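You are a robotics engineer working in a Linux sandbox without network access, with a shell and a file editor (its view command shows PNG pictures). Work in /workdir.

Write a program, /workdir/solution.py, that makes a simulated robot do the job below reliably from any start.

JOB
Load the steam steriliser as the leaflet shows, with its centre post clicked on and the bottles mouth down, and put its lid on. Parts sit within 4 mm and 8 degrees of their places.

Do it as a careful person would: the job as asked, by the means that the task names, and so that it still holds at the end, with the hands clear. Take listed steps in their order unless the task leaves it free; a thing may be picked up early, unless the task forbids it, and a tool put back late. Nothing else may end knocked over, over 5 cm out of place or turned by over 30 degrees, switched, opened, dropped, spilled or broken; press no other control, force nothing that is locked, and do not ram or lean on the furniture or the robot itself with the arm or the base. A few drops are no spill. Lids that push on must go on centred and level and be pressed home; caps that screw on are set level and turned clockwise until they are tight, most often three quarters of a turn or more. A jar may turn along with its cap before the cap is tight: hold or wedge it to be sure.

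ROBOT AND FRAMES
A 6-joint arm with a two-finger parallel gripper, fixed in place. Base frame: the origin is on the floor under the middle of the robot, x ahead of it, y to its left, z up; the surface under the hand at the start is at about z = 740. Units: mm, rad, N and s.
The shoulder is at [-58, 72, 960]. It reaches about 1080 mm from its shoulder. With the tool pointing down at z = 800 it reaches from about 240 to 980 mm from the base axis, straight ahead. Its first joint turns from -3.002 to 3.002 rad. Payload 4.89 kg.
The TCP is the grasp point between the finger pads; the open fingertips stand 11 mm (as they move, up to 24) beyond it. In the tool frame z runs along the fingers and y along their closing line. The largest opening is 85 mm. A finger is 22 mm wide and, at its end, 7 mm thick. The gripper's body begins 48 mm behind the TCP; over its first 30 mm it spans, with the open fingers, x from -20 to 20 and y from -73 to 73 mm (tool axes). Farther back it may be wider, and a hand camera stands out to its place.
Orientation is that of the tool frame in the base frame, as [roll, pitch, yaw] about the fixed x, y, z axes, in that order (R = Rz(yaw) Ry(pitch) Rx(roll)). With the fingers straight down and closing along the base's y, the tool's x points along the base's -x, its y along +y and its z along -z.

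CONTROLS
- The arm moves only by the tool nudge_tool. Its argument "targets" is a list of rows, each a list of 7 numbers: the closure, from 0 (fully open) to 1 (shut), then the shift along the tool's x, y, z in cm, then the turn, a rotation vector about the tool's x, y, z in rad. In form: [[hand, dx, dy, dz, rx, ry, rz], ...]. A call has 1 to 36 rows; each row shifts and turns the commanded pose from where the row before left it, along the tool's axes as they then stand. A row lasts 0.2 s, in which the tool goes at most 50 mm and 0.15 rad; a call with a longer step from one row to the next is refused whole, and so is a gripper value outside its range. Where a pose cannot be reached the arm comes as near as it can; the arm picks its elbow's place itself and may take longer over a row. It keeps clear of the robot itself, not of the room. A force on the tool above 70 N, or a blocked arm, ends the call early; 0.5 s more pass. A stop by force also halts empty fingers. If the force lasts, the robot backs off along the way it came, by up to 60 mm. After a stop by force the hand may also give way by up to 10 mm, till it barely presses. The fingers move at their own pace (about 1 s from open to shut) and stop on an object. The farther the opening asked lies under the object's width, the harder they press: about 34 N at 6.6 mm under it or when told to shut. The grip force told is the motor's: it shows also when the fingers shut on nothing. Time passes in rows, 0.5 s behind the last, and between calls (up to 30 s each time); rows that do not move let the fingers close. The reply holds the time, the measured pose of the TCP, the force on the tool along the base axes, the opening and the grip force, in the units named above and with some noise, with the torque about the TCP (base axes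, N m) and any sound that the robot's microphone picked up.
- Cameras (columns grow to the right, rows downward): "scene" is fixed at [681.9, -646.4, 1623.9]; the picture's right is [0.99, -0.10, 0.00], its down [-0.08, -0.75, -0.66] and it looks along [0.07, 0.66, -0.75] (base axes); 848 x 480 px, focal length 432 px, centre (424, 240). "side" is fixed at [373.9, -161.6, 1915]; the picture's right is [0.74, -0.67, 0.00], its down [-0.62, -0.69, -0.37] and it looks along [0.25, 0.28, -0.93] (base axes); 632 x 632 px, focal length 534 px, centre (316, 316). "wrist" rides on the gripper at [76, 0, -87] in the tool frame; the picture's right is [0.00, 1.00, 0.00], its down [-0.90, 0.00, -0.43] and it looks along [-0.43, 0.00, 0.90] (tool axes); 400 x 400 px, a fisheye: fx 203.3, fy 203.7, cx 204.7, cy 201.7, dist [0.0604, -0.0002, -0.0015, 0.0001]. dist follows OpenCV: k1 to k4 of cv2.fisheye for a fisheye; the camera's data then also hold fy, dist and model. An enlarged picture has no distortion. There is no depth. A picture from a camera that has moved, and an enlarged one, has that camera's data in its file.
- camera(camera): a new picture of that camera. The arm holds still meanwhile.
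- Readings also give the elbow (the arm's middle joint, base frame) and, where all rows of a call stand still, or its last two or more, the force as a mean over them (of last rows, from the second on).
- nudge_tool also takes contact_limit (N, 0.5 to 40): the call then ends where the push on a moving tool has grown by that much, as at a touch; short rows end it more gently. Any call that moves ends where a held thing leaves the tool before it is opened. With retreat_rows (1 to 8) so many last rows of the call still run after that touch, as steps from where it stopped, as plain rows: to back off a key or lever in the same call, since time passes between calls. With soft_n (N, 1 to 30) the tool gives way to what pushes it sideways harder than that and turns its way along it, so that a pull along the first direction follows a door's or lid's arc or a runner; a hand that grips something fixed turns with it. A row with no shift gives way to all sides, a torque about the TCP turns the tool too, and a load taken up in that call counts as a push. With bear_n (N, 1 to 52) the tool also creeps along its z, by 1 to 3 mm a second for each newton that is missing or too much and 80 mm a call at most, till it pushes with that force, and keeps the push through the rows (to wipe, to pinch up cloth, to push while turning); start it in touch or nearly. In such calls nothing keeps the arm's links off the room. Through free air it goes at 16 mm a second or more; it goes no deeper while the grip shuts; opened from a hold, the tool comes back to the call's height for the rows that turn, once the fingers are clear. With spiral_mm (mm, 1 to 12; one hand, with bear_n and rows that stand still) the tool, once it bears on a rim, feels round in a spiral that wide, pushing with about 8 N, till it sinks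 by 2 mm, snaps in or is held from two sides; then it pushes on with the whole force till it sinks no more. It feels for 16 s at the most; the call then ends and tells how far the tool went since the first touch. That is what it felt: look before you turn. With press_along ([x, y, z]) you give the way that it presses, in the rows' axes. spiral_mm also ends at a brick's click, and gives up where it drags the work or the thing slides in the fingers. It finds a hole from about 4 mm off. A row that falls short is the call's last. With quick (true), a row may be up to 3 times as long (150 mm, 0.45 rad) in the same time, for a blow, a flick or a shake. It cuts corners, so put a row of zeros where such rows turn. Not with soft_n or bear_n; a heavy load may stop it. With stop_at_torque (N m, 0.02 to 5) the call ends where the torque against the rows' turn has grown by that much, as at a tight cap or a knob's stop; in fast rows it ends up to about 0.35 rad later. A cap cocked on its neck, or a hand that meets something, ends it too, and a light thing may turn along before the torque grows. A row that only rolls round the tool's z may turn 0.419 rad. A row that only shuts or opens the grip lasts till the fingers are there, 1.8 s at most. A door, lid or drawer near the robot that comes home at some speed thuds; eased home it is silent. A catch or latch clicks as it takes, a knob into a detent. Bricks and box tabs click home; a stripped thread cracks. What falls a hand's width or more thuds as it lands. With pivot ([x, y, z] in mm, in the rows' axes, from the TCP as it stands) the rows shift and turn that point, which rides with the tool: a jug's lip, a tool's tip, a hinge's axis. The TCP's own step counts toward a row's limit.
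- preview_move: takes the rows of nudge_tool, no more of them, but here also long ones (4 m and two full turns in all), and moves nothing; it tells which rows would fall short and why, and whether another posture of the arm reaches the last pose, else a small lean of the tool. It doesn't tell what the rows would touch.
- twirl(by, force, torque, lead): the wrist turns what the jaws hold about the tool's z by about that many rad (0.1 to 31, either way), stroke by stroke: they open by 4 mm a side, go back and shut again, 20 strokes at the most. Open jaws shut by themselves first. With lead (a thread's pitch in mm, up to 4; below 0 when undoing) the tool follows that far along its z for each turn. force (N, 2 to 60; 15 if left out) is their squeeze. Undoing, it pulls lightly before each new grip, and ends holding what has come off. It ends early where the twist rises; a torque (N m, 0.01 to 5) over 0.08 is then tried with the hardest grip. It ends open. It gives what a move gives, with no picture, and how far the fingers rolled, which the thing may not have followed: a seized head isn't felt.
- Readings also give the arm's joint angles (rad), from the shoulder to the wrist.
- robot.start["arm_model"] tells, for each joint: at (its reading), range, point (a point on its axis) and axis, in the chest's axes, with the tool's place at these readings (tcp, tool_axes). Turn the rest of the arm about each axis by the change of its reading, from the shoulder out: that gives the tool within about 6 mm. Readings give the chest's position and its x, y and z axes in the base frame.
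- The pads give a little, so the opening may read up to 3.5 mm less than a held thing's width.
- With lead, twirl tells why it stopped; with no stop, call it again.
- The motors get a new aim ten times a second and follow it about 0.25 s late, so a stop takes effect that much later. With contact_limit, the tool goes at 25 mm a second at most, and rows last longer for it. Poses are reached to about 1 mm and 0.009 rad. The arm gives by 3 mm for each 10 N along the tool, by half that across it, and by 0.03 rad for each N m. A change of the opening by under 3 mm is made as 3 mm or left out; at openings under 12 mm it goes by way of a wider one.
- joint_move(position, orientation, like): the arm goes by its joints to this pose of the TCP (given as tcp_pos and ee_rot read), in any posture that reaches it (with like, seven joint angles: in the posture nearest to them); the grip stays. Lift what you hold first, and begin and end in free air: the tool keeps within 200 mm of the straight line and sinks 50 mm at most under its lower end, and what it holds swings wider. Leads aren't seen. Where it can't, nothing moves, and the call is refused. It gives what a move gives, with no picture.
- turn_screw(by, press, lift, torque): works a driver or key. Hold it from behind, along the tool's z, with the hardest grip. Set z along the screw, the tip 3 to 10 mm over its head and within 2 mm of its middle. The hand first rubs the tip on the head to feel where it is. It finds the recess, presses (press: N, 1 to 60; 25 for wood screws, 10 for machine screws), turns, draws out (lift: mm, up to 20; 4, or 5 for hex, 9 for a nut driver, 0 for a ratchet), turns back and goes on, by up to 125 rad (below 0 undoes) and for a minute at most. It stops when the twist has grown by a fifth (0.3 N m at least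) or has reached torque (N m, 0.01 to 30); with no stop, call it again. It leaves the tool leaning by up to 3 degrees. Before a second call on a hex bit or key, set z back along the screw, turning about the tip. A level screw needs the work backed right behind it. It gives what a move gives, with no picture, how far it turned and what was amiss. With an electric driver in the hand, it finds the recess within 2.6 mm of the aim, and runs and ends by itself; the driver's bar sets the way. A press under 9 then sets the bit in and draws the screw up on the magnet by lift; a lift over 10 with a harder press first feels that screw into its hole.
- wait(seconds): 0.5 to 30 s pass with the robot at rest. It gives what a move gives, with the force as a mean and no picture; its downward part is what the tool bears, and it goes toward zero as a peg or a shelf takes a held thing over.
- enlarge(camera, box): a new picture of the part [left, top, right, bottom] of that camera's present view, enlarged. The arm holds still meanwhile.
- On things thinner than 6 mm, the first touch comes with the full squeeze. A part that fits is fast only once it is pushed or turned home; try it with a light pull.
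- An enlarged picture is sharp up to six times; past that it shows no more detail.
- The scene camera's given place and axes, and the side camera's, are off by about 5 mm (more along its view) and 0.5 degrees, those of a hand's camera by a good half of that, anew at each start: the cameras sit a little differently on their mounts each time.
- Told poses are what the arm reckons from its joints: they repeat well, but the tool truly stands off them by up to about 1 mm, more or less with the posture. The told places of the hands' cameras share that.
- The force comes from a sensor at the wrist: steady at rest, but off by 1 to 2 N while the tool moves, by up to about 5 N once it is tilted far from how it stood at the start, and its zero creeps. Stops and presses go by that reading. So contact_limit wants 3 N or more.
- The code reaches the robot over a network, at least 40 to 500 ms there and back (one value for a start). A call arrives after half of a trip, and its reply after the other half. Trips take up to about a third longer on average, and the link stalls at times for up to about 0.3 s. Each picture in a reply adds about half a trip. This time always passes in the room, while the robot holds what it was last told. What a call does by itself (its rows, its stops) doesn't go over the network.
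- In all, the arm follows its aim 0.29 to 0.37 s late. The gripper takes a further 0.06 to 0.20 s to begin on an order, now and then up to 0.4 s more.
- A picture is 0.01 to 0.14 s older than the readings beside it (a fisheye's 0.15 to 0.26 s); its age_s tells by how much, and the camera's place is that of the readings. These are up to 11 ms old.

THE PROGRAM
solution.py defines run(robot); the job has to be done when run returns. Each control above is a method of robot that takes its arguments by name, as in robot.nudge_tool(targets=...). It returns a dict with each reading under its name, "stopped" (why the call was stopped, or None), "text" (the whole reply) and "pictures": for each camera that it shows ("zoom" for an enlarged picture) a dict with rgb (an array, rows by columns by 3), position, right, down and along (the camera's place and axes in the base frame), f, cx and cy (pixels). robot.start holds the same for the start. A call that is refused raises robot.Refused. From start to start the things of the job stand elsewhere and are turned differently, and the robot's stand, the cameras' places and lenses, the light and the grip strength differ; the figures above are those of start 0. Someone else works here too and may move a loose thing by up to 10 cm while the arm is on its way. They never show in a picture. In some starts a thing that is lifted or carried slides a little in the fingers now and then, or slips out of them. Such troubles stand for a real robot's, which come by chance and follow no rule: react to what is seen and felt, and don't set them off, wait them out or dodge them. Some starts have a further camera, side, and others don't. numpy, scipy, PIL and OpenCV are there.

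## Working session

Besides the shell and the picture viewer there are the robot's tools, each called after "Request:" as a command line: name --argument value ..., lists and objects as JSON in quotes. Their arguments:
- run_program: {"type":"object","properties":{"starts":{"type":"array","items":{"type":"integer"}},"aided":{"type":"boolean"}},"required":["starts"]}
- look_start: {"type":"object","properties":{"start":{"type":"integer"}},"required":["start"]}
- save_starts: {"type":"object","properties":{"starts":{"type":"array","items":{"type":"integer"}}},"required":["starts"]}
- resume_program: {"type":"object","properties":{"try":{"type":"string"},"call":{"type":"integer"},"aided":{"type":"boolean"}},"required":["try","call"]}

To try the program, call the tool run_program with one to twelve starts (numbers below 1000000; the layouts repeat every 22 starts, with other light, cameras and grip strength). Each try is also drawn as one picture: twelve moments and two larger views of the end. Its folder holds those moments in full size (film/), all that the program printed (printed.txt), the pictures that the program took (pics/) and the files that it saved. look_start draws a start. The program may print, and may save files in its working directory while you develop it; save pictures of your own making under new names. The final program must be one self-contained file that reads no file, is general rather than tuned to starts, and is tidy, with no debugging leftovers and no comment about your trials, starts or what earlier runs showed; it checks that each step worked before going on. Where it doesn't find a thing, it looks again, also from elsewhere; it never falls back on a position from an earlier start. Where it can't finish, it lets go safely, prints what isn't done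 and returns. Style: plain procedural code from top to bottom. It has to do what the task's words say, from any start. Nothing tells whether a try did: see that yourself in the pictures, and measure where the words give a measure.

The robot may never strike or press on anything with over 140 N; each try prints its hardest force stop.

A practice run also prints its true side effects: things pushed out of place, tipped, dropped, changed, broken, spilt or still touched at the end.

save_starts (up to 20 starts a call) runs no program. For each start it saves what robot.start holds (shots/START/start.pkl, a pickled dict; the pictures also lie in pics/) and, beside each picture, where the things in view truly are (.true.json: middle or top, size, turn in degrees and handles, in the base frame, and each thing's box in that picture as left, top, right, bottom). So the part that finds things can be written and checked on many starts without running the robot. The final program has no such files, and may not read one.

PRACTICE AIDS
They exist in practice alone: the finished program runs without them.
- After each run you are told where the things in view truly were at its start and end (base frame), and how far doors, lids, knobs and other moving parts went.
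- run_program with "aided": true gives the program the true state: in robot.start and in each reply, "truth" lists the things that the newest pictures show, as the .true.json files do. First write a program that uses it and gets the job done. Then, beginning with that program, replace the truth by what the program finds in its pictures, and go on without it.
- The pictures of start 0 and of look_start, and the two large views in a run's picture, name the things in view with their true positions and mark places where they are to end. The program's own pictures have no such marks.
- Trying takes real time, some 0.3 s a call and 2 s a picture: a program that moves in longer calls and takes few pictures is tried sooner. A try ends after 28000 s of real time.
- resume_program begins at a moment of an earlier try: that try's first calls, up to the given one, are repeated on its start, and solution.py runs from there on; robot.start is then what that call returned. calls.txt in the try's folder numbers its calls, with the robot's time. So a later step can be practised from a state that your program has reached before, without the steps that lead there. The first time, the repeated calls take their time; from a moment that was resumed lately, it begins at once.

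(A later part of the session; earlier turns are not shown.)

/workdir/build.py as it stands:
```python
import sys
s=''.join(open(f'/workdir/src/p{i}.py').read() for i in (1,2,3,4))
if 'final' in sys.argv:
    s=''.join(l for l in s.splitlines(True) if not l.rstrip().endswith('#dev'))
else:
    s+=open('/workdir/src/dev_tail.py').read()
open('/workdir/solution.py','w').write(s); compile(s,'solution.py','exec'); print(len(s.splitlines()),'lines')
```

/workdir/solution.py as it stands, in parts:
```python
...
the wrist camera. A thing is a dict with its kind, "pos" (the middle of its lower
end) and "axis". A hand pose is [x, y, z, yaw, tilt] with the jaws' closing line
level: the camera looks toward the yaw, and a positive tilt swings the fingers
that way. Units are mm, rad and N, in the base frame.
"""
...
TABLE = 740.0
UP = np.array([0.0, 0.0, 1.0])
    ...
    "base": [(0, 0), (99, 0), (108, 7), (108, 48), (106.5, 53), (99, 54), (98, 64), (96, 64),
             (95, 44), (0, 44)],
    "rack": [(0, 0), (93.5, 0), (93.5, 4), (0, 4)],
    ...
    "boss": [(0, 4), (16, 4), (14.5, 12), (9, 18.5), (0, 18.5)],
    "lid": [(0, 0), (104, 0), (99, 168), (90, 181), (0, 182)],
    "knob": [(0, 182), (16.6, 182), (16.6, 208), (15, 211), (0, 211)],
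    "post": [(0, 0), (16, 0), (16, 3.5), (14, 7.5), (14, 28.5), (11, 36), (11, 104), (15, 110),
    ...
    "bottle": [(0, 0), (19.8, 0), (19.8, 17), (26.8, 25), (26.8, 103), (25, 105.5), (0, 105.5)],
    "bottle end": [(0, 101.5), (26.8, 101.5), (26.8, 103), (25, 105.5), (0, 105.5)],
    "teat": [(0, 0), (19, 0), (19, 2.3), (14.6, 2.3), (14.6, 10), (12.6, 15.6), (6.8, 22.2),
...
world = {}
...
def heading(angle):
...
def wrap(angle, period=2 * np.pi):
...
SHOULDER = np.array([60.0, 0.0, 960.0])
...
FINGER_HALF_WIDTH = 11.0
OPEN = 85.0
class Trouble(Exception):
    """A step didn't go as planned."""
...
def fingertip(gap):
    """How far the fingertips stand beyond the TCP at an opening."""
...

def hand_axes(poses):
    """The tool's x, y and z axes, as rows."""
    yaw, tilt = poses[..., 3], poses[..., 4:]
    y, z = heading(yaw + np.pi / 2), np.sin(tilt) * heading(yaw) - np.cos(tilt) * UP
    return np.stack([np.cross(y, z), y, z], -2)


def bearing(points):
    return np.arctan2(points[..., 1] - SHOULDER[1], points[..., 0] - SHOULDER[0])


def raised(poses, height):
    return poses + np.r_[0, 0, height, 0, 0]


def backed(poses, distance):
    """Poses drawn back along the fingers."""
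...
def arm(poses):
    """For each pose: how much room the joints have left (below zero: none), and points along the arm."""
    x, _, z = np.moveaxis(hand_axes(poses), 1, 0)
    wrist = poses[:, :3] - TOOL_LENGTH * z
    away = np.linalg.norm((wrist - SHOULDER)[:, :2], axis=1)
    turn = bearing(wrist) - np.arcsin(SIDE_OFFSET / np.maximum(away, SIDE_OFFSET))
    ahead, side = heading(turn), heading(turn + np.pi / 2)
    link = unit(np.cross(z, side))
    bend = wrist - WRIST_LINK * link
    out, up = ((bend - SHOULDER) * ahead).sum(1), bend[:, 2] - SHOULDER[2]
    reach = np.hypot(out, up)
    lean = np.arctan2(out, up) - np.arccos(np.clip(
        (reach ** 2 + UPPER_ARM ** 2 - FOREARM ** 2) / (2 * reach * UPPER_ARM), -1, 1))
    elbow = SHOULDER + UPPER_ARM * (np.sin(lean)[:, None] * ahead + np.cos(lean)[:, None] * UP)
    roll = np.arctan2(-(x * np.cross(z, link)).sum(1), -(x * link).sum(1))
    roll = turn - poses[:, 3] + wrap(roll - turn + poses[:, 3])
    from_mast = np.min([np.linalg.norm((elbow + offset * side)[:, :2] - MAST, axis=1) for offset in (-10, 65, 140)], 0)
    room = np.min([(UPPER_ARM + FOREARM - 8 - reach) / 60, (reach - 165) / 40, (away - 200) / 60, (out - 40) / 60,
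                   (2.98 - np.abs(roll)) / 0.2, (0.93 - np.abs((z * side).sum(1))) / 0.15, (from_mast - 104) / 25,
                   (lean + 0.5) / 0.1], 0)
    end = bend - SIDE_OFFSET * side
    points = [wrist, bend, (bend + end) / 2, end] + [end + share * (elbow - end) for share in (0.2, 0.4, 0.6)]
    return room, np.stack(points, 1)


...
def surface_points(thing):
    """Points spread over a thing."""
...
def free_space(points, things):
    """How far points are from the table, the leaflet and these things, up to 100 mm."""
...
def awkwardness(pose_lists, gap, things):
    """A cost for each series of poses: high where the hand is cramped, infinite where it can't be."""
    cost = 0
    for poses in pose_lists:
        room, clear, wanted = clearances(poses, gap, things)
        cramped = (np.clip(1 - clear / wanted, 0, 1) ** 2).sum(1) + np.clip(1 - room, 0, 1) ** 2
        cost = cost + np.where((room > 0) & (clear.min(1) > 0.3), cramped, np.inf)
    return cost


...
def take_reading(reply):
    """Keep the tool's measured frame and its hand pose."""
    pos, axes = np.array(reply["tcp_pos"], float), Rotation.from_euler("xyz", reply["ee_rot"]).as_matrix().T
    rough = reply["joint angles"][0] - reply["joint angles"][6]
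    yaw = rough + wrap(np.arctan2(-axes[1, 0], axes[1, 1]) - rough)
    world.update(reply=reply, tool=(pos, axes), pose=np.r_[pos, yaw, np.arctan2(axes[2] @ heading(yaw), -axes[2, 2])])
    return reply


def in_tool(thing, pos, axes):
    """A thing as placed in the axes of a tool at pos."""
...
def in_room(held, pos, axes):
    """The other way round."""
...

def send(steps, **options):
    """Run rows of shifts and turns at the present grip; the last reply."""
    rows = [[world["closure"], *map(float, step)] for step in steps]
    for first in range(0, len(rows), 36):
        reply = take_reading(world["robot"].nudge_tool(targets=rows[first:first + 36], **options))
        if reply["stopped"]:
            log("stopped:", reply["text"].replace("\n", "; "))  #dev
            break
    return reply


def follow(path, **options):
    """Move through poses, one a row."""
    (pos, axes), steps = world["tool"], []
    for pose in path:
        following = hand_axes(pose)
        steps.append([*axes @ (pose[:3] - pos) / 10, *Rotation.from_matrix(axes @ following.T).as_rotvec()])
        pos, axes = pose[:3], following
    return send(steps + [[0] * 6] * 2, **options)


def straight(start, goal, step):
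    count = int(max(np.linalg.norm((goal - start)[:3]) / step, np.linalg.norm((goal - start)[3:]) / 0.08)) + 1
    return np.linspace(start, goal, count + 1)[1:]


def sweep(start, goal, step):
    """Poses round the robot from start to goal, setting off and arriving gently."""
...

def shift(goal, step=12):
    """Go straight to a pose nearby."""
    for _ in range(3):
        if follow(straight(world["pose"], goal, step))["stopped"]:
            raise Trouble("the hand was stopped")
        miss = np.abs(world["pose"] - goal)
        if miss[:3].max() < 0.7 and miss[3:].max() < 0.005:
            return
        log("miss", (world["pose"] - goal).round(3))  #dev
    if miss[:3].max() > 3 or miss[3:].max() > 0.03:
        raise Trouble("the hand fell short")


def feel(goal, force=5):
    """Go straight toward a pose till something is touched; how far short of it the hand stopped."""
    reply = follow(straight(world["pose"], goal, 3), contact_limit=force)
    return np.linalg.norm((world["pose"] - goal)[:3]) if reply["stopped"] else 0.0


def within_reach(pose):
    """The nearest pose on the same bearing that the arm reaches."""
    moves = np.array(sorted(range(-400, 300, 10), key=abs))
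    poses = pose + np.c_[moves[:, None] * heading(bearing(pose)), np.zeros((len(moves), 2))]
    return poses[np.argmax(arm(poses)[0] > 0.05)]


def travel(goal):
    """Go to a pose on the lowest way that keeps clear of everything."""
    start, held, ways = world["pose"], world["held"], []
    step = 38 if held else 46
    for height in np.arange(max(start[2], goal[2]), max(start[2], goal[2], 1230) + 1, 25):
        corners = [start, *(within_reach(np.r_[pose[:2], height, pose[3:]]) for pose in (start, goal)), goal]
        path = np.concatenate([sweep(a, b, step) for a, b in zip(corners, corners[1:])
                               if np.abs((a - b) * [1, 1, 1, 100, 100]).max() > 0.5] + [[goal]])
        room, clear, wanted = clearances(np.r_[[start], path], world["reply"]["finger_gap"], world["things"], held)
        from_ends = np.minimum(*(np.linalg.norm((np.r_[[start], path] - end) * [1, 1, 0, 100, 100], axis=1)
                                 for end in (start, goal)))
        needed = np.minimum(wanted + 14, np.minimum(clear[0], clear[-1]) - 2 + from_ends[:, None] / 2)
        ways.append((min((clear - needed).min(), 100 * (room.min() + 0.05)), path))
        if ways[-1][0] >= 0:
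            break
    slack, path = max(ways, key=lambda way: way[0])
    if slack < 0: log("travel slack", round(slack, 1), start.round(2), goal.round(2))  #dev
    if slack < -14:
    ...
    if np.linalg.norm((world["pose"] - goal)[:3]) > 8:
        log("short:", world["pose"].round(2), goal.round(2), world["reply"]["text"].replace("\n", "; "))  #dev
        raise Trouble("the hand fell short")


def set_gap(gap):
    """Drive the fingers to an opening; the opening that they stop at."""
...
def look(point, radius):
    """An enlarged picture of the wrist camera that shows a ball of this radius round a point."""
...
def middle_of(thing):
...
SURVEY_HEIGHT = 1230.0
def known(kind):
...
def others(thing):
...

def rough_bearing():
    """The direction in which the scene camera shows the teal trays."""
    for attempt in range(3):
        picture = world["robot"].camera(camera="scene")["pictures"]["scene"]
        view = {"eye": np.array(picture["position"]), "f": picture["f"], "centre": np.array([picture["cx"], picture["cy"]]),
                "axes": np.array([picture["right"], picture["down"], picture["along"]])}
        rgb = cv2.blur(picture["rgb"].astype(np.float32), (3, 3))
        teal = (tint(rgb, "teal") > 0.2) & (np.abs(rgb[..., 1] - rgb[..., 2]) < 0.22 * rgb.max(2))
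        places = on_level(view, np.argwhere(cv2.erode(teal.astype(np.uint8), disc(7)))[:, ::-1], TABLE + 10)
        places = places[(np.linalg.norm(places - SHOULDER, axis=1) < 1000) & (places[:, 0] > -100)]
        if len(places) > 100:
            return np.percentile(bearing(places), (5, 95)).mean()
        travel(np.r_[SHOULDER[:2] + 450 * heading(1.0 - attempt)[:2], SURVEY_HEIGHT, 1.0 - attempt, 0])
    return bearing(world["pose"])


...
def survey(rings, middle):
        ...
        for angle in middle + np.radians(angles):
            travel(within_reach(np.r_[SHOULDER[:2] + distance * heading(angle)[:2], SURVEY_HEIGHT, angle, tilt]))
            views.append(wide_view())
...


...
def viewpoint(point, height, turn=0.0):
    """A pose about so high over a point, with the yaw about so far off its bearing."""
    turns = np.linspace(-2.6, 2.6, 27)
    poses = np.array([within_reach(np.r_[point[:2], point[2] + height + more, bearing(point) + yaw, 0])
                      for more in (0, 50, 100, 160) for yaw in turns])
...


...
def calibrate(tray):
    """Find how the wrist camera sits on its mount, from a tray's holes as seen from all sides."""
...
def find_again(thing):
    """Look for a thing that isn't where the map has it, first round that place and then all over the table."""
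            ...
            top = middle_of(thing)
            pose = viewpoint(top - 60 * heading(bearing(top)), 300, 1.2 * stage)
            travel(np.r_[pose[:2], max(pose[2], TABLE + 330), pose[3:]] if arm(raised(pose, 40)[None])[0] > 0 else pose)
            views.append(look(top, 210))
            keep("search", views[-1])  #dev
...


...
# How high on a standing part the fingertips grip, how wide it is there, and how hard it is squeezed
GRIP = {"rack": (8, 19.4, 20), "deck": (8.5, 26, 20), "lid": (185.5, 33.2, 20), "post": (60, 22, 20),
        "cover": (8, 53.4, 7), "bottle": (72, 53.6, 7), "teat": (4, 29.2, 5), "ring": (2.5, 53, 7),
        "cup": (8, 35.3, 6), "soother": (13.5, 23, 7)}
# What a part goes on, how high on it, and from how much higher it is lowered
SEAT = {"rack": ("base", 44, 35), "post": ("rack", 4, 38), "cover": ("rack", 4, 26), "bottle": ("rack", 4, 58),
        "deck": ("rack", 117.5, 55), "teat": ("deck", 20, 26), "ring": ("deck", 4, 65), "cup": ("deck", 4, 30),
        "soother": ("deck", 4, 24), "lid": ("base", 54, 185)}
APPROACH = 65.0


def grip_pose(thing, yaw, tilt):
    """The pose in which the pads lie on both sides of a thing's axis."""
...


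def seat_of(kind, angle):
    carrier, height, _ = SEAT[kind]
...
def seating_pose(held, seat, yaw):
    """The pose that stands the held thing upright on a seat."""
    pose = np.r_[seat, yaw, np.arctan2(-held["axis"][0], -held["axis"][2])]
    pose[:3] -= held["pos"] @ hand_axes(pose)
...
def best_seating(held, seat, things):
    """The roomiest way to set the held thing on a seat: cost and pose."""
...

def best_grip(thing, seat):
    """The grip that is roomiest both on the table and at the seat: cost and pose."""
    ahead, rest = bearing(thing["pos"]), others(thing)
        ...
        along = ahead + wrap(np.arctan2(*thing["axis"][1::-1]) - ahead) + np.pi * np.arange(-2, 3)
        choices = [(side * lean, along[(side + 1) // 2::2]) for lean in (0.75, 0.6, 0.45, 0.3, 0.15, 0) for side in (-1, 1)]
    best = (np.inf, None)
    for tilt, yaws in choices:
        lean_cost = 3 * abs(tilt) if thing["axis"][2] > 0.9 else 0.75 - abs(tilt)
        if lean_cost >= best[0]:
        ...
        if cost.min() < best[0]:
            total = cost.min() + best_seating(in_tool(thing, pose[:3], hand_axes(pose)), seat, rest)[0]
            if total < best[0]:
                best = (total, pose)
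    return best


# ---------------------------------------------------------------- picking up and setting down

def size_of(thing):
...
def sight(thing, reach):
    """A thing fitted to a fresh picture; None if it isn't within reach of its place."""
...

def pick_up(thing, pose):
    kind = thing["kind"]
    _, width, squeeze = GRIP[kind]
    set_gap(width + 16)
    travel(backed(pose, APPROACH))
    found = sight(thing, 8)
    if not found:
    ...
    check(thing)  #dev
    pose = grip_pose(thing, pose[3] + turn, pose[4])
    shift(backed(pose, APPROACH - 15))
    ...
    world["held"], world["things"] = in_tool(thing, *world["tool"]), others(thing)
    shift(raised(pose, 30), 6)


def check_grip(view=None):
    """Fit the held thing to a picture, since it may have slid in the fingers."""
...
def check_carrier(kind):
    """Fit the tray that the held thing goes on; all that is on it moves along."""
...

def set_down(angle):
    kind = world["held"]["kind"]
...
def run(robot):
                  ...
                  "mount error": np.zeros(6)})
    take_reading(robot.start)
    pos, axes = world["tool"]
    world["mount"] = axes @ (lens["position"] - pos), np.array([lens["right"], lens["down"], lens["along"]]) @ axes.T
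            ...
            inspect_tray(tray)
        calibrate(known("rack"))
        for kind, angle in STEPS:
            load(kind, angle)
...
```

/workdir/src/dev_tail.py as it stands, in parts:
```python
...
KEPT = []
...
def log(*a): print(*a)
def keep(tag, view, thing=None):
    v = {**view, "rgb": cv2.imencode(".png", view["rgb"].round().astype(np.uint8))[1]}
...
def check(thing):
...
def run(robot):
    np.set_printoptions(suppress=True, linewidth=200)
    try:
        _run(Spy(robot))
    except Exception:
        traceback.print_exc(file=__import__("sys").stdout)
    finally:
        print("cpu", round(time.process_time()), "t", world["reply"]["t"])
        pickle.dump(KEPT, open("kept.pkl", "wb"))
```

View /workdir/tmp/s.png

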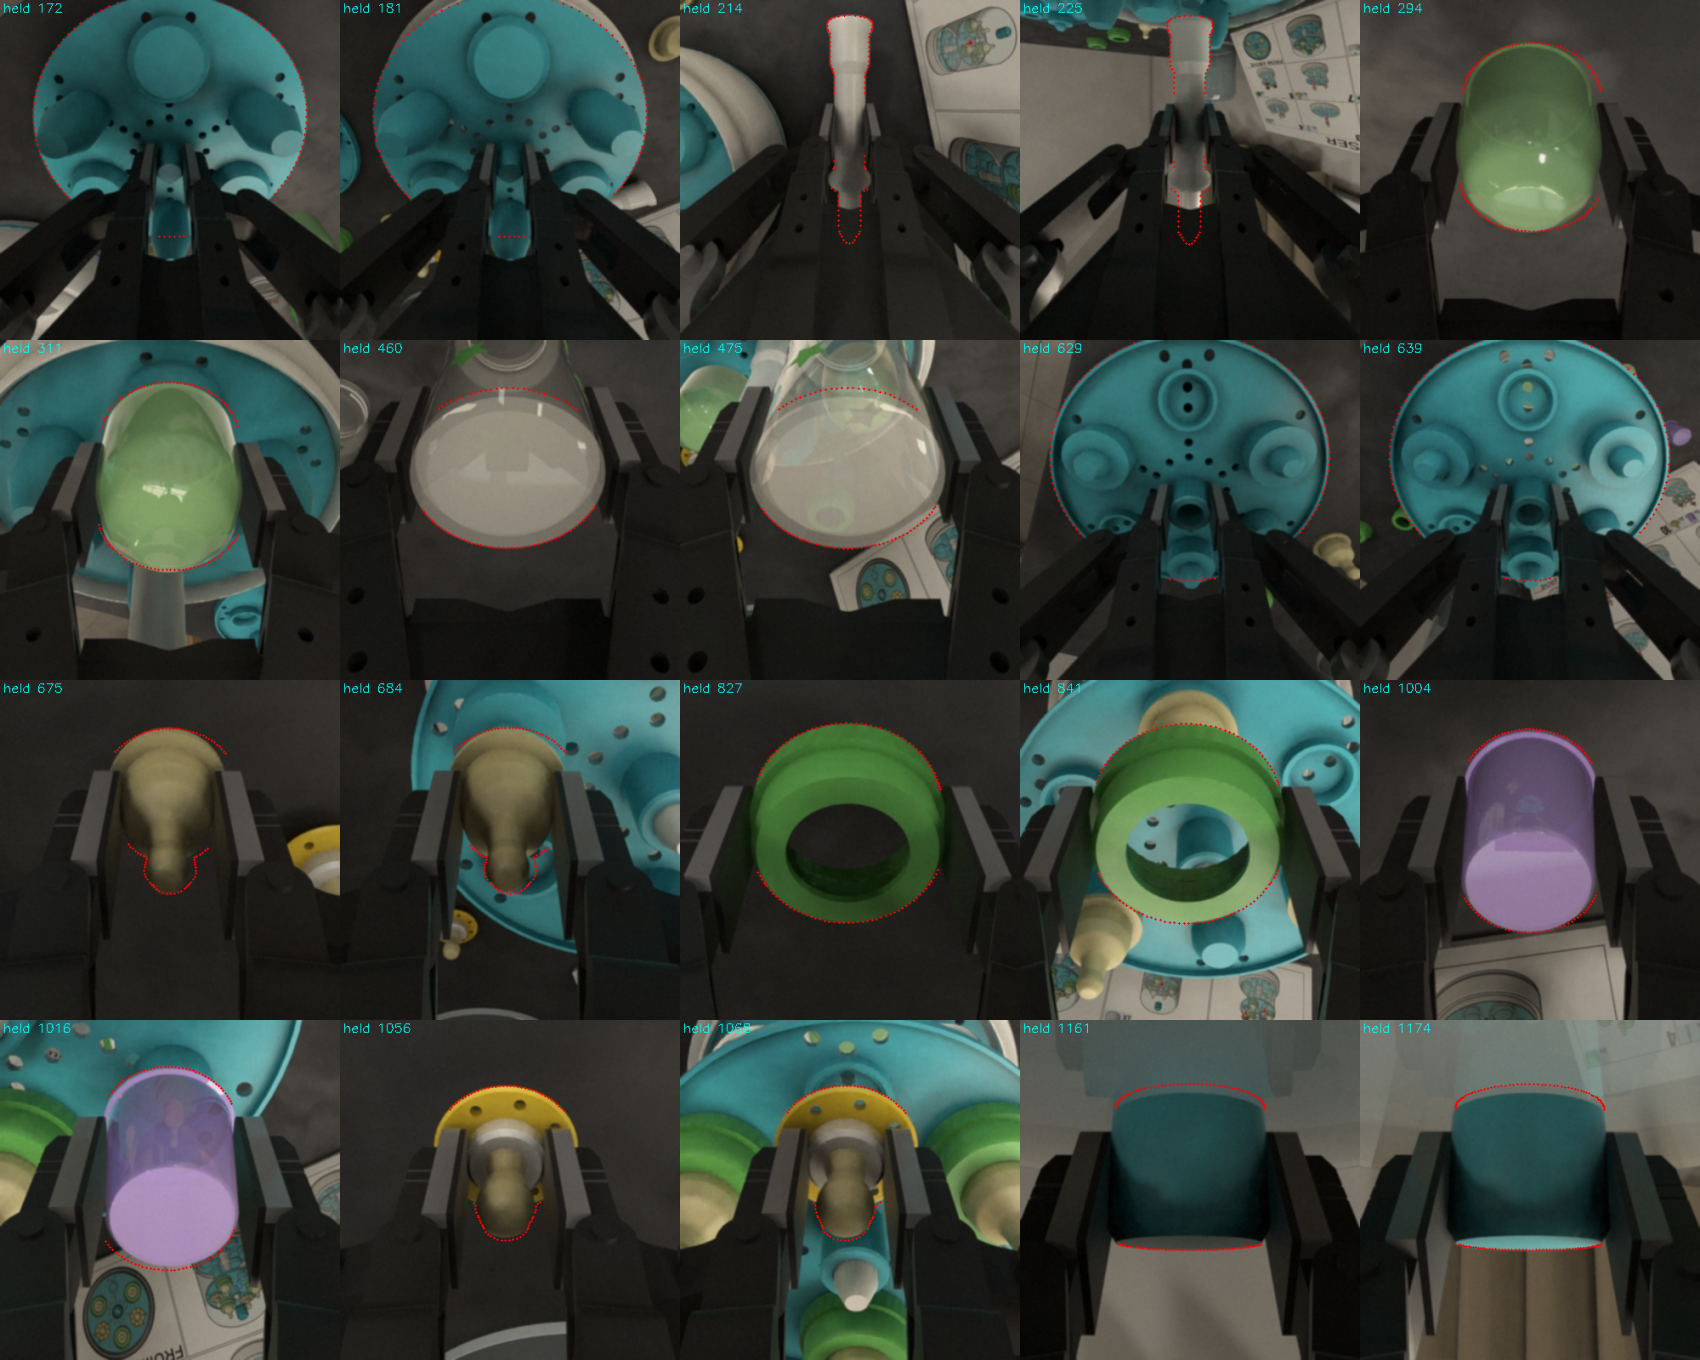

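```bash
cd /workdir && python3 - <<'E'
def sub(f,a,b,n=1):
    s=open(f).read(); assert a in s,(f,a); open(f,'w').write(s.replace(a,b) if n==0 else s.replace(a,b,n))
def between(f,a,b,new):
    s=open(f).read(); i=s.index(a); j=s.index(b,i) if b else len(s); open(f,'w').write(s[:i]+new+s[j:])
p1,p2,p3,p4=(f'src/p{i}.py' for i in (1,2,3,4))
sub(p1,'(95, 44), (0, 44)]','(95, 50), (0, 50)]')
sub(p1,'[(0, 182), (16.6, 182),','[(0, 184), (16.6, 184),')
sub(p1,'(90, 181), (0, 182)]','(90, 181), (0, 184)]')
sub(p1,'[(0, 101.5), (26.8, 101.5), (26.8, 103), (25, 105.5), (0, 105.5)]','[(0, 103), (26.7, 103), (26.7, 103.5), (25, 105.5), (0, 105.5)]')
between(p2,'def send(','def straight(','''def send(steps, **options):
    """Run rows of shifts and turns at the present grip; the last reply."""
    rows = [[world["closure"], *map(float, step)] for step in steps]
    for first in range(0, len(rows), 36):
        reply = take_reading(world["robot"].nudge_tool(targets=rows[first:first + 36], **options))
        notes(reply)  #dev
        if reply["stopped"]:
            world["aim"] = world["tool"]
            break
    return reply


def follow(path, **options):
    """Move through poses, one a row. Rows count from the commanded pose, the aim, which is only estimated."""
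    (pos, axes), steps = world["aim"], []
    for pose in path:
        following = hand_axes(pose)
        steps.append([*axes @ (pose[:3] - pos) / 10, *Rotation.from_matrix(axes @ following.T).as_rotvec()])
        pos, axes = pose[:3], following
    reply = send(steps + [[0] * 6] * 2, **options)
    miss, twist = world["tool"][0] - pos, Rotation.from_matrix(axes.T @ world["tool"][1]).as_rotvec()
    share = 1 if reply["stopped"] or np.linalg.norm(miss) > 1.3 or np.linalg.norm(twist) > 0.015 else 0.35
    world["aim"] = pos + share * miss, axes @ Rotation.from_rotvec(share * twist).as_matrix()
    return reply


''')
between(p2,'def shift(','def feel(','''def shift(goal, step=12):
    """Go straight to a pose nearby."""
    for _ in range(3):
        if follow(straight(world["pose"], goal, step))["stopped"]:
            raise Trouble("the hand was stopped")
        miss = np.abs(world["pose"] - goal)
        if miss[:3].max() < 1.2 and miss[3:].max() < 0.012:
            return
        log("miss", (world["pose"] - goal).round(3))  #dev
    if miss[:3].max() > 3 or miss[3:].max() > 0.03:
        raise Trouble("the hand fell short")


''')
sub(p2,'''world["pose"].round(2), goal.round(2), world["reply"]["text"].replace("\\n", "; "))''','''world["pose"].round(2), goal.round(2))''')
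sub(p2,'    if slack < 0: log','    if slack < -3: log')
sub(p4,'"lid": (185.5,','"lid": (187,')
sub(p4,'("base", 44, 35)','("base", 50, 30)'); sub(p4,'117.5, 55','116, 55'); sub(p4,'("deck", 20, 26)','("deck", 18.5, 28)'); sub(p4,'("base", 54, 185)','("base", 52, 190)')
sub(p4,'"teat": (4, 29.2, 5)','"teat": (4, 29.2, 4)')
sub(p4,'''    """The grip that is roomiest both on the table and at the seat: cost and pose."""''','''    """The grip that is roomiest both on the table and at the seat, if there is one: cost and pose."""''')
sub(p4,'''        choices = [(side * lean, along[(side + 1) // 2::2]) for lean in (0.75, 0.6, 0.45, 0.3, 0.15, 0) for side in (-1, 1)]''','''        leans = (0.75, 0.6, 0.45, 0.3, 0.15, 0) if seat is not None else (0, 0.2, -0.2, 0.4, -0.4, 0.6, -0.6, 0.8, -0.8, -0.95)
        choices = [(side * lean, along[(side + 1) // 2::2]) for lean in leans for side in (-1, 1)]''')
sub(p4,'''if thing["axis"][2] > 0.9 else 0.75 - abs(tilt)''','''if thing["axis"][2] > 0.9 or seat is None else 0.75 - abs(tilt)''')
sub(p4,'''            total = cost.min() + best_seating(in_tool(thing, pose[:3], hand_axes(pose)), seat, rest)[0]
''','''            total = cost.min()
            if seat is not None:
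                total += best_seating(in_tool(thing, pose[:3], hand_axes(pose)), seat, rest)[0]
''')
between(p4,'def set_down(','STEPS =','''def let_go():
    """Open the fingers and draw them back; the thing as it was left."""
    thing = in_room(world["held"], *world["tool"])
    set_gap(GRIP[thing["kind"]][1] + 10)
    world["things"].append(thing)
    world["held"] = None
    shift(backed(world["pose"], APPROACH), 8)
    return thing


def press(force, depth):
    """Push down up to a force, by so much at most or till something clicks, and ease off; whether it clicked."""
    start, rest, axes = world["pose"][2], send([[0] * 6] * 3)["mean force"][2], world["tool"][1]
    clicked, push = False, 0
    for _ in range(20):
        reply = send([[*axes @ UP * -0.2, 0, 0, 0]] + [[0] * 6] * 3)
        clicked, push = "click" in reply["text"], reply["mean force"][2] - rest
        log("   press", round(world["pose"][2] - start, 1), round(push, 1))  #dev
        if clicked or push > force or start - world["pose"][2] > depth or reply["stopped"]:
            break
    send([[*axes @ UP * max(push, 0) / 25, 0, 0, 0]] + [[0] * 6] * 2)
    world["aim"] = world["tool"]
    return clicked


def set_down(angle):
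    kind = world["held"]["kind"]
    _, pose = best_seating(world["held"], seat_of(kind, angle), world["things"])
    check_grip()
    travel(raised(pose, SEAT[kind][2]))
    check_grip()
    check_carrier(kind)
    pose = seating_pose(world["held"], seat_of(kind, angle), pose[3])
    shift(raised(pose, SEAT[kind][2] - 6))
    short = feel(raised(pose, -4)) - 4
    log("  short", round(short, 1), (world["pose"] - pose).round(2))  #dev
    clicked = kind in ("post", "lid") and press(22, 4)
    thing = let_go()
    thing.update(axis=UP, placed=True)
    thing["pos"][2] = seat_of(kind, angle)[2]
    found = sight(thing, 5)
    if found:
        thing.update(found)
    log("  placed", kind, (thing["pos"] - seat_of(kind, angle)).round(1))  #dev
    check(thing)  #dev
    if kind == "post" and not clicked:
        set_gap(0)
        top = np.r_[thing["pos"] + (155 + fingertip(0)) * UP, bearing(thing["pos"]), 0]
        travel(raised(top, 25))
        log("  top", feel(raised(top, -5)) - 5, press(45, 5))  #dev
        shift(raised(top, 25))


def lay_aside():
    """Put the held thing down as it lay before, at a roomy place from which it can be loaded."""
    held, tilt, plans = world["held"], world["pose"][4], []
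    for spot, yaw in itertools.product(world["spots"], np.radians(np.arange(-150, 151, 30))):
        pose = np.r_[spot[:2], world["grip height"], bearing(spot) + yaw, tilt]
        pose[:2] -= (middle_of(held) @ hand_axes(pose))[:2]
        thing = in_room(held, pose[:3], hand_axes(pose))
        if free_space(surface_points(thing) + 30 * UP, world["things"]).min() > 12:
            cost = awkwardness([pose[None], raised(pose, 30)[None], backed(pose, APPROACH)[None]], GRIP[held["kind"]][1] + 10, world["things"])[0]
            if cost < np.inf:
                plans.append((cost + best_grip(thing, seat_of(held["kind"], None))[0], pose))
    pose = min(plans, key=lambda plan: plan[0])[1]
    travel(raised(pose, 25))
    feel(raised(pose, -2))
    let_go()


def inspect_base():
    base = known("base")
    travel(viewpoint(base["pos"] + 76 * heading(bearing(base["pos"])), 260))
    found = sight(base, 8)
    if not found:
        find_again(base)
        raise Trouble("the base had been moved")
    base.update(found)
    check(base)  #dev


def load(kind, angle):
    for attempt in range(5):
        try:
            if kind == "rack":
                inspect_base()
            loose = [thing for thing in world["things"] if thing["kind"] == kind and "placed" not in thing]
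            plans = [(*best_grip(thing, seat_of(kind, angle)), thing) for thing in loose]
            cost, pose, thing = min(plans, key=lambda plan: plan[0])
            log(kind, angle, "cost", round(cost, 1), pose is not None and pose.round(2), world["reply"]["t"])  #dev
            direct = pose is not None and (kind != "post" or cost < 3 or attempt > 0)
            if not direct:
                pose = best_grip(thing, None)[1]
            if pose is None:
                raise Trouble(f"no grip fits the {kind}")
            pick_up(thing, pose)
            if direct:
                return set_down(angle)
            lay_aside()
        except Trouble as trouble:
            print(trouble)
            if world["held"]:
                thing = in_room(world["held"], *world["tool"])
                log("LOST?", thing["pos"].round(), send([[0] * 6] * 5)["finger_gap"], world["reply"]["finger_force"])  #dev
                world["held"] = None
                set_gap(OPEN)
                shift(within_reach(raised(world["pose"], 60)))
                thing["pos"][2] = TABLE
                world["things"].append(thing)
                find_again(thing)
    raise Trouble(f"the {kind} isn't loaded")


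''')
sub(p4,'''    shift(raised(pose, 30), 6)
''','''    world["grip height"] = world["pose"][2]
    keep("gripped", look(middle_of(thing), size_of(thing) + 12), thing)  #dev
    shift(raised(pose, 30), 6)
''')
sub(p4,'''    take_reading(robot.start)
    pos, axes = world["tool"]''','''    take_reading(robot.start)
    pos, axes = world["aim"] = world["tool"]''')
sub(p4,'''        calibrate(known("rack"))
''','''        for attempt in range(3):
            try:
                calibrate(known("rack"))
                break
            except Trouble as trouble:
                print(trouble)
                find_again(known("rack"))
        world["spots"] = [known("rack")["pos"].copy()]
''')
sub('src/dev_tail.py','def keep(','''def notes(r):
    usual = ("t:", "tcp_pos", "ee_rot", "force:", "mean force", "moment", "finger_", "joint angles", "elbow", "joints allow", "chest")
    extra = [l for l in r["text"].splitlines() if not l.startswith(usual)]
    extra = [l for l in extra if "touch" not in l or "left" in l]
    if extra: print("  NOTE", r["t"], r["stopped"], "|", "; ".join(extra)[:260])
def keep(''')
sub('src/dev_tail.py','''    np.set_printoptions(suppress=True, linewidth=200)
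''','''    np.set_printoptions(suppress=True, linewidth=200)
    import builtins, io
    buf = io.StringIO(); real = builtins.print
    globals()["print"] = lambda *a, **k: real(*a, file=buf)
''')
sub('src/dev_tail.py','traceback.print_exc(file=__import__("sys").stdout)','print("CRASH", traceback.format_exc())')
sub('src/dev_tail.py','''        pickle.dump(KEPT, open("kept.pkl", "wb"))''','''        pickle.dump(KEPT, open("kept.pkl", "wb"))
        open("log.txt", "w").write(buf.getvalue())
        real("\\n".join(l[:150] for l in buf.getvalue().splitlines() if l.startswith(("the ", "no ", "Not", "CRASH", "a tray", "cpu")))[-400:])''')
E
python3 build.py; cat > t10.py <<'E'
exec(open('solution.py').read())
np.set_printoptions(suppress=True, linewidth=200)
world['things'],world['leaflet']=pickle.load(open('tmp/map7.pkl','rb'))
world['spots']=[known('rack')['pos'].copy()]; known('rack').update(pos=seat_of('rack',None))
th=known('post'); c,pose=best_grip(th,None); print(c,pose)
world.update(held=in_tool(th,pose[:3],hand_axes(pose)),things=others(th),pose=pose,reply={'finger_gap':22}); world['grip height']=pose[2]
travel=lambda p: print('travel',p); feel=lambda p:0; let_go=lambda:0
t=time.time(); lay_aside(); print(time.time()-t)
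E
python3 t10.py
```

```text
1345 lines
inf None
Traceback (most recent call last):
  File "/workdir/t10.py", line 6, in <module>
    world.update(held=in_tool(th,pose[:3],hand_axes(pose)),things=others(th),pose=pose,reply={'finger_gap':22}); world['grip height']=pose[2]
                                 ~~~~^^^^
TypeError: 'NoneType' object is not subscriptable
```

```bash
cd /workdir && cat > ed.py <<'E'
def sub(f,a,b,n=1):
    s=open(f).read(); assert a in s,(f,a); open(f,'w').write(s.replace(a,b) if n==0 else s.replace(a,b,n))
def between(f,a,b,new):
    s=open(f).read(); i=s.index(a); j=s.index(b,i) if b else len(s); open(f,'w').write(s[:i]+new+s[j:])
p1,p2,p3,p4=(f'/workdir/src/p{i}.py' for i in (1,2,3,4))
E
python3 - <<'E'
from ed import *
sub(p1,'''A hand pose is [x, y, z, yaw, tilt] with the jaws' closing line
level: the camera looks toward the yaw, and a positive tilt swings the fingers
that way. Units are mm, rad and N, in the base frame.''','''A hand pose is [x, y, z, yaw, tilt, roll]: the camera looks toward
the yaw, a positive tilt swings the fingers that way, and the roll takes the jaws'
closing line off the level. Units are mm, rad and N, in the base frame.''')
between(p2,'def hand_axes','def bearing','''def hand_pose(point, yaw, tilt=0.0, roll=0.0):
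    return np.r_[point, yaw, tilt, roll]


def hand_axes(poses):
    """The tool's x, y and z axes, as rows."""
    yaw, tilt, roll = poses[..., 3], poses[..., 4:5], poses[..., 5:]
    y = np.cos(roll) * heading(yaw + np.pi / 2) + np.sin(roll) * UP
    z = np.sin(tilt) * heading(yaw) + np.cos(tilt) * np.cross(y, heading(yaw))
    return np.stack([np.cross(y, z), y, z], -2)


''')
sub(p2,'np.r_[0, 0, height, 0, 0]','np.r_[0, 0, height, 0, 0, 0]')
sub(p2,'''    world.update(reply=reply, tool=(pos, axes), pose=np.r_[pos, yaw, np.arctan2(axes[2] @ heading(yaw), -axes[2, 2])])''','''    tilt = np.arctan2(axes[2] @ heading(yaw), -axes[0] @ heading(yaw))
    world.update(reply=reply, tool=(pos, axes), pose=hand_pose(pos, yaw, tilt, np.arcsin(axes[1, 2])))''')
sub(p2,'np.zeros((len(moves), 2))','np.zeros((len(moves), 3))')
sub(p2,'[1, 1, 1, 100, 100]','[1, 1, 1, 100, 100, 100]'); sub(p2,'[1, 1, 0, 100, 100]','[1, 1, 0, 100, 100, 100]')
sub(p2,'''    roll = np.arctan2(-(x * np.cross(z, link)).sum(1), -(x * link).sum(1))
    roll = turn - poses[:, 3] + wrap(roll - turn + poses[:, 3])''','''    twist = np.arctan2(-(x * np.cross(z, link)).sum(1), -(x * link).sum(1))
    twist = turn - poses[:, 3] + wrap(twist - turn + poses[:, 3])''')
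sub(p2,'np.abs(roll)) / 0.2','np.abs(twist)) / 0.2')
sub(p4,'travel(np.r_[SHOULDER[:2] + 450 * heading(1.0 - attempt)[:2], SURVEY_HEIGHT, 1.0 - attempt, 0])','travel(survey_pose(450, 1.0 - attempt, 0))')
sub(p4,'travel(within_reach(np.r_[SHOULDER[:2] + distance * heading(angle)[:2], SURVEY_HEIGHT, angle, tilt]))','travel(survey_pose(distance, angle, tilt))')
sub(p4,'def rough_bearing','''def survey_pose(distance, angle, tilt):
    return within_reach(hand_pose(np.r_[SHOULDER[:2], SURVEY_HEIGHT] + distance * heading(angle), angle, tilt))


def rough_bearing''')
sub(p4,'np.r_[point[:2], point[2] + height + more, bearing(point) + yaw, 0]','hand_pose(point + (height + more) * UP, bearing(point) + yaw)')
sub(p4,'''            pose = viewpoint(top - 60 * heading(bearing(top)), 300, 1.2 * stage)
            travel(np.r_[pose[:2], max(pose[2], TABLE + 330), pose[3:]] if arm(raised(pose, 40)[None])[0] > 0 else pose)
''','''            travel(viewpoint(np.r_[top[:2], TABLE] - 60 * heading(bearing(top)), 320, 1.2 * stage))
''')
between(p4,'def grip_pose','def seat_of','''def grip_pose(thing, yaw, tilt, roll, along):
    """The pose in which the pads lie on both sides of a thing's axis; a lying thing is taken so far along it."""
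    height, width, _ = GRIP[thing["kind"]]
    pose = hand_pose(np.zeros(3), yaw, tilt, roll)
    axes = hand_axes(pose)
    corner = np.abs(axes[:2, 2]) @ [FINGER_HALF_WIDTH, width / 2 + 13]
    if thing["axis"][2] > 0.9:
        across, depth = 5.5 * np.clip(tilt / 0.4, -1, 1), 3.0
        anchor = thing["pos"] + thing["axis"] * (height + corner - across * np.sin(tilt) + depth * np.cos(tilt))
    else:
        anchor = thing["pos"] + thing["axis"] * along
        across, depth = 0.0, max((anchor[2] - TABLE - 2.5 - corner) / -axes[2, 2], 2.5)
    pose[:3] = anchor - [across, 0, fingertip(width) - depth] @ axes
    return pose


''')
sub(p4,'''np.r_[seat, yaw, np.arctan2(-held["axis"][0], -held["axis"][2])]''','''hand_pose(seat, yaw, np.arctan2(-held["axis"][0], -held["axis"][2]))''')
between(p4,'def best_grip','# ---------------------------------------------------------------- picking','''def grip_choices(thing, to_seat):
    """Ways to grip a thing, the plainest first: cost, yaws, and the tilt, roll and place along it."""
    ahead = bearing(thing["pos"])
    if thing["axis"][2] > 0.9:
        yaws = ahead + np.radians(np.arange(-195, 196, 15))
        return [(3 * size, yaws, (tilt, 0, 0)) for size in np.arange(0, 1.25, 0.15) for tilt in {size, -size}]
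    yaws = ahead + wrap(np.arctan2(*thing["axis"][1::-1]) - ahead) + np.pi * np.arange(-2, 3)
    leans = np.arange(0, 0.8, 0.15) if to_seat else np.arange(-0.9, 0.8, 0.15)
    choices = [(abs(lean - 0.75 * to_seat) + 4 * abs(roll) + abs(along - 68) / 40, yaws[(side + 1) // 2::2], (side * lean, roll, along))
               for lean in leans for side in (-1, 1) for roll in (0, -0.2, 0.2, -0.4, 0.4) for along in (68, 50, 88)
               if along < 80 or lean < 0.35]
    return sorted(choices, key=lambda choice: choice[0])


def best_grip(thing, seat):
    """The grip that is roomiest both on the table and at the seat, if one is given: cost, and yaw, tilt, roll, place."""
    best = (np.inf, None)
    for price, yaws, rest in grip_choices(thing, seat is not None):
        if price >= best[0]:
            break
        poses = np.array([grip_pose(thing, yaw, *rest) for yaw in yaws])
        stops = [poses, backed(poses, 30), backed(poses, APPROACH), raised(poses, 30)]
        cost = awkwardness(stops, GRIP[thing["kind"]][1] + MARGIN, world["things"])
        cost += price + 0.05 * np.abs(yaws - bearing(thing["pos"]))
        total, pose = cost.min(), poses[cost.argmin()]
        if total < best[0] and seat is not None:
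            total += best_seating(in_tool(thing, pose[:3], hand_axes(pose)), seat, others(thing))[0]
        if total < best[0]:
            best = (total, (pose[3], *rest))
    return best


''')
sub(p4,'APPROACH = 65.0','APPROACH = 65.0\nMARGIN = 13.0  # by which the fingers open wider than a part')
sub(p4,'width + 16','width + MARGIN',0)
sub(p4,'''def pick_up(thing, pose):
    kind = thing["kind"]''','''def pick_up(thing, grip):
    kind = thing["kind"]''')
sub(p4,'''    travel(backed(pose, APPROACH))
    found = sight(thing, 8)''','''    travel(backed(grip_pose(thing, *grip), APPROACH))
    found = sight(thing, 8)''')
sub(p4,'grip_pose(thing, pose[3] + turn, pose[4])','grip_pose(thing, grip[0] + turn, *grip[1:])')
sub(p4,'''world["grip height"] = world["pose"][2]''','''world["taken at"] = world["pose"]''')
sub(p4,'''held, tilt, plans = world["held"], world["pose"][4], []''','''held, taken, plans = world["held"], world["taken at"], []''')
sub(p4,'''np.r_[spot[:2], world["grip height"], bearing(spot) + yaw, tilt]''','''np.r_[spot[:2], taken[2], bearing(spot) + yaw, taken[4:]]''')
sub(p4,'''np.r_[thing["pos"] + (155 + fingertip(0)) * UP, bearing(thing["pos"]), 0]''','''hand_pose(thing["pos"] + (155 + fingertip(0)) * UP, bearing(thing["pos"]))''')
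sub(p4,'pose is not None and pose.round(2)','pose is not None and np.round(pose, 2)')
sub(p2,'''    for poses in pose_lists:
        room, clear, wanted''','''    for poses in pose_lists:
        if np.all(np.isinf(cost)):
            break
        room, clear, wanted''')
E
python3 build.py; cat > t10.py <<'E'
exec(open('solution.py').read())
np.set_printoptions(suppress=True, linewidth=200,precision=2)
p=np.array([1,2,3,0.4,-0.7,0.3]); A=hand_axes(p); take_reading({'tcp_pos':p[:3],'ee_rot':Rotation.from_matrix(A.T).as_euler('xyz'),'joint angles':[0]*7}); print(world['pose'],np.linalg.det(A),hand_axes(np.zeros(6)))
world['things'],world['leaflet']=pickle.load(open('tmp/map7.pkl','rb'))
world['spots']=[known('rack')['pos'].copy()]; known('rack').update(pos=seat_of('rack',None))
th=known('post'); t=time.time(); print(best_grip(th,seat_of('post',None)),time.time()-t); c,g=best_grip(th,None); print(c,g,time.time()-t); pose=grip_pose(th,*g)
world.update(held=in_tool(th,pose[:3],hand_axes(pose)),things=others(th),pose=pose,reply={'finger_gap':22}); world['taken at']=pose
travel=lambda p: print('travel',p); feel=lambda p:0; let_go=lambda:0
t=time.time(); lay_aside(); print(time.time()-t)
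E
python3 t10.py
```

```text
1362 lines
[ 1.   2.   3.   0.4 -0.7  0.3] 0.9999999999999997 [[-1.  0.  0.]
 [ 0.  1.  0.]
 [ 0.  0. -1.]]
(np.float64(4.638973094315504), (np.float64(3.0143147071423417), np.float64(0.0), -0.4, 68)) 1.1455605030059814
2.2026889121731905 (np.float64(-0.1272779464474516), np.float64(0.29999999999999993), 0.4, 68) 3.1739695072174072
travel [457.47 493.65 799.07   1.44   0.3    0.4 ]
1.722212314605713
```

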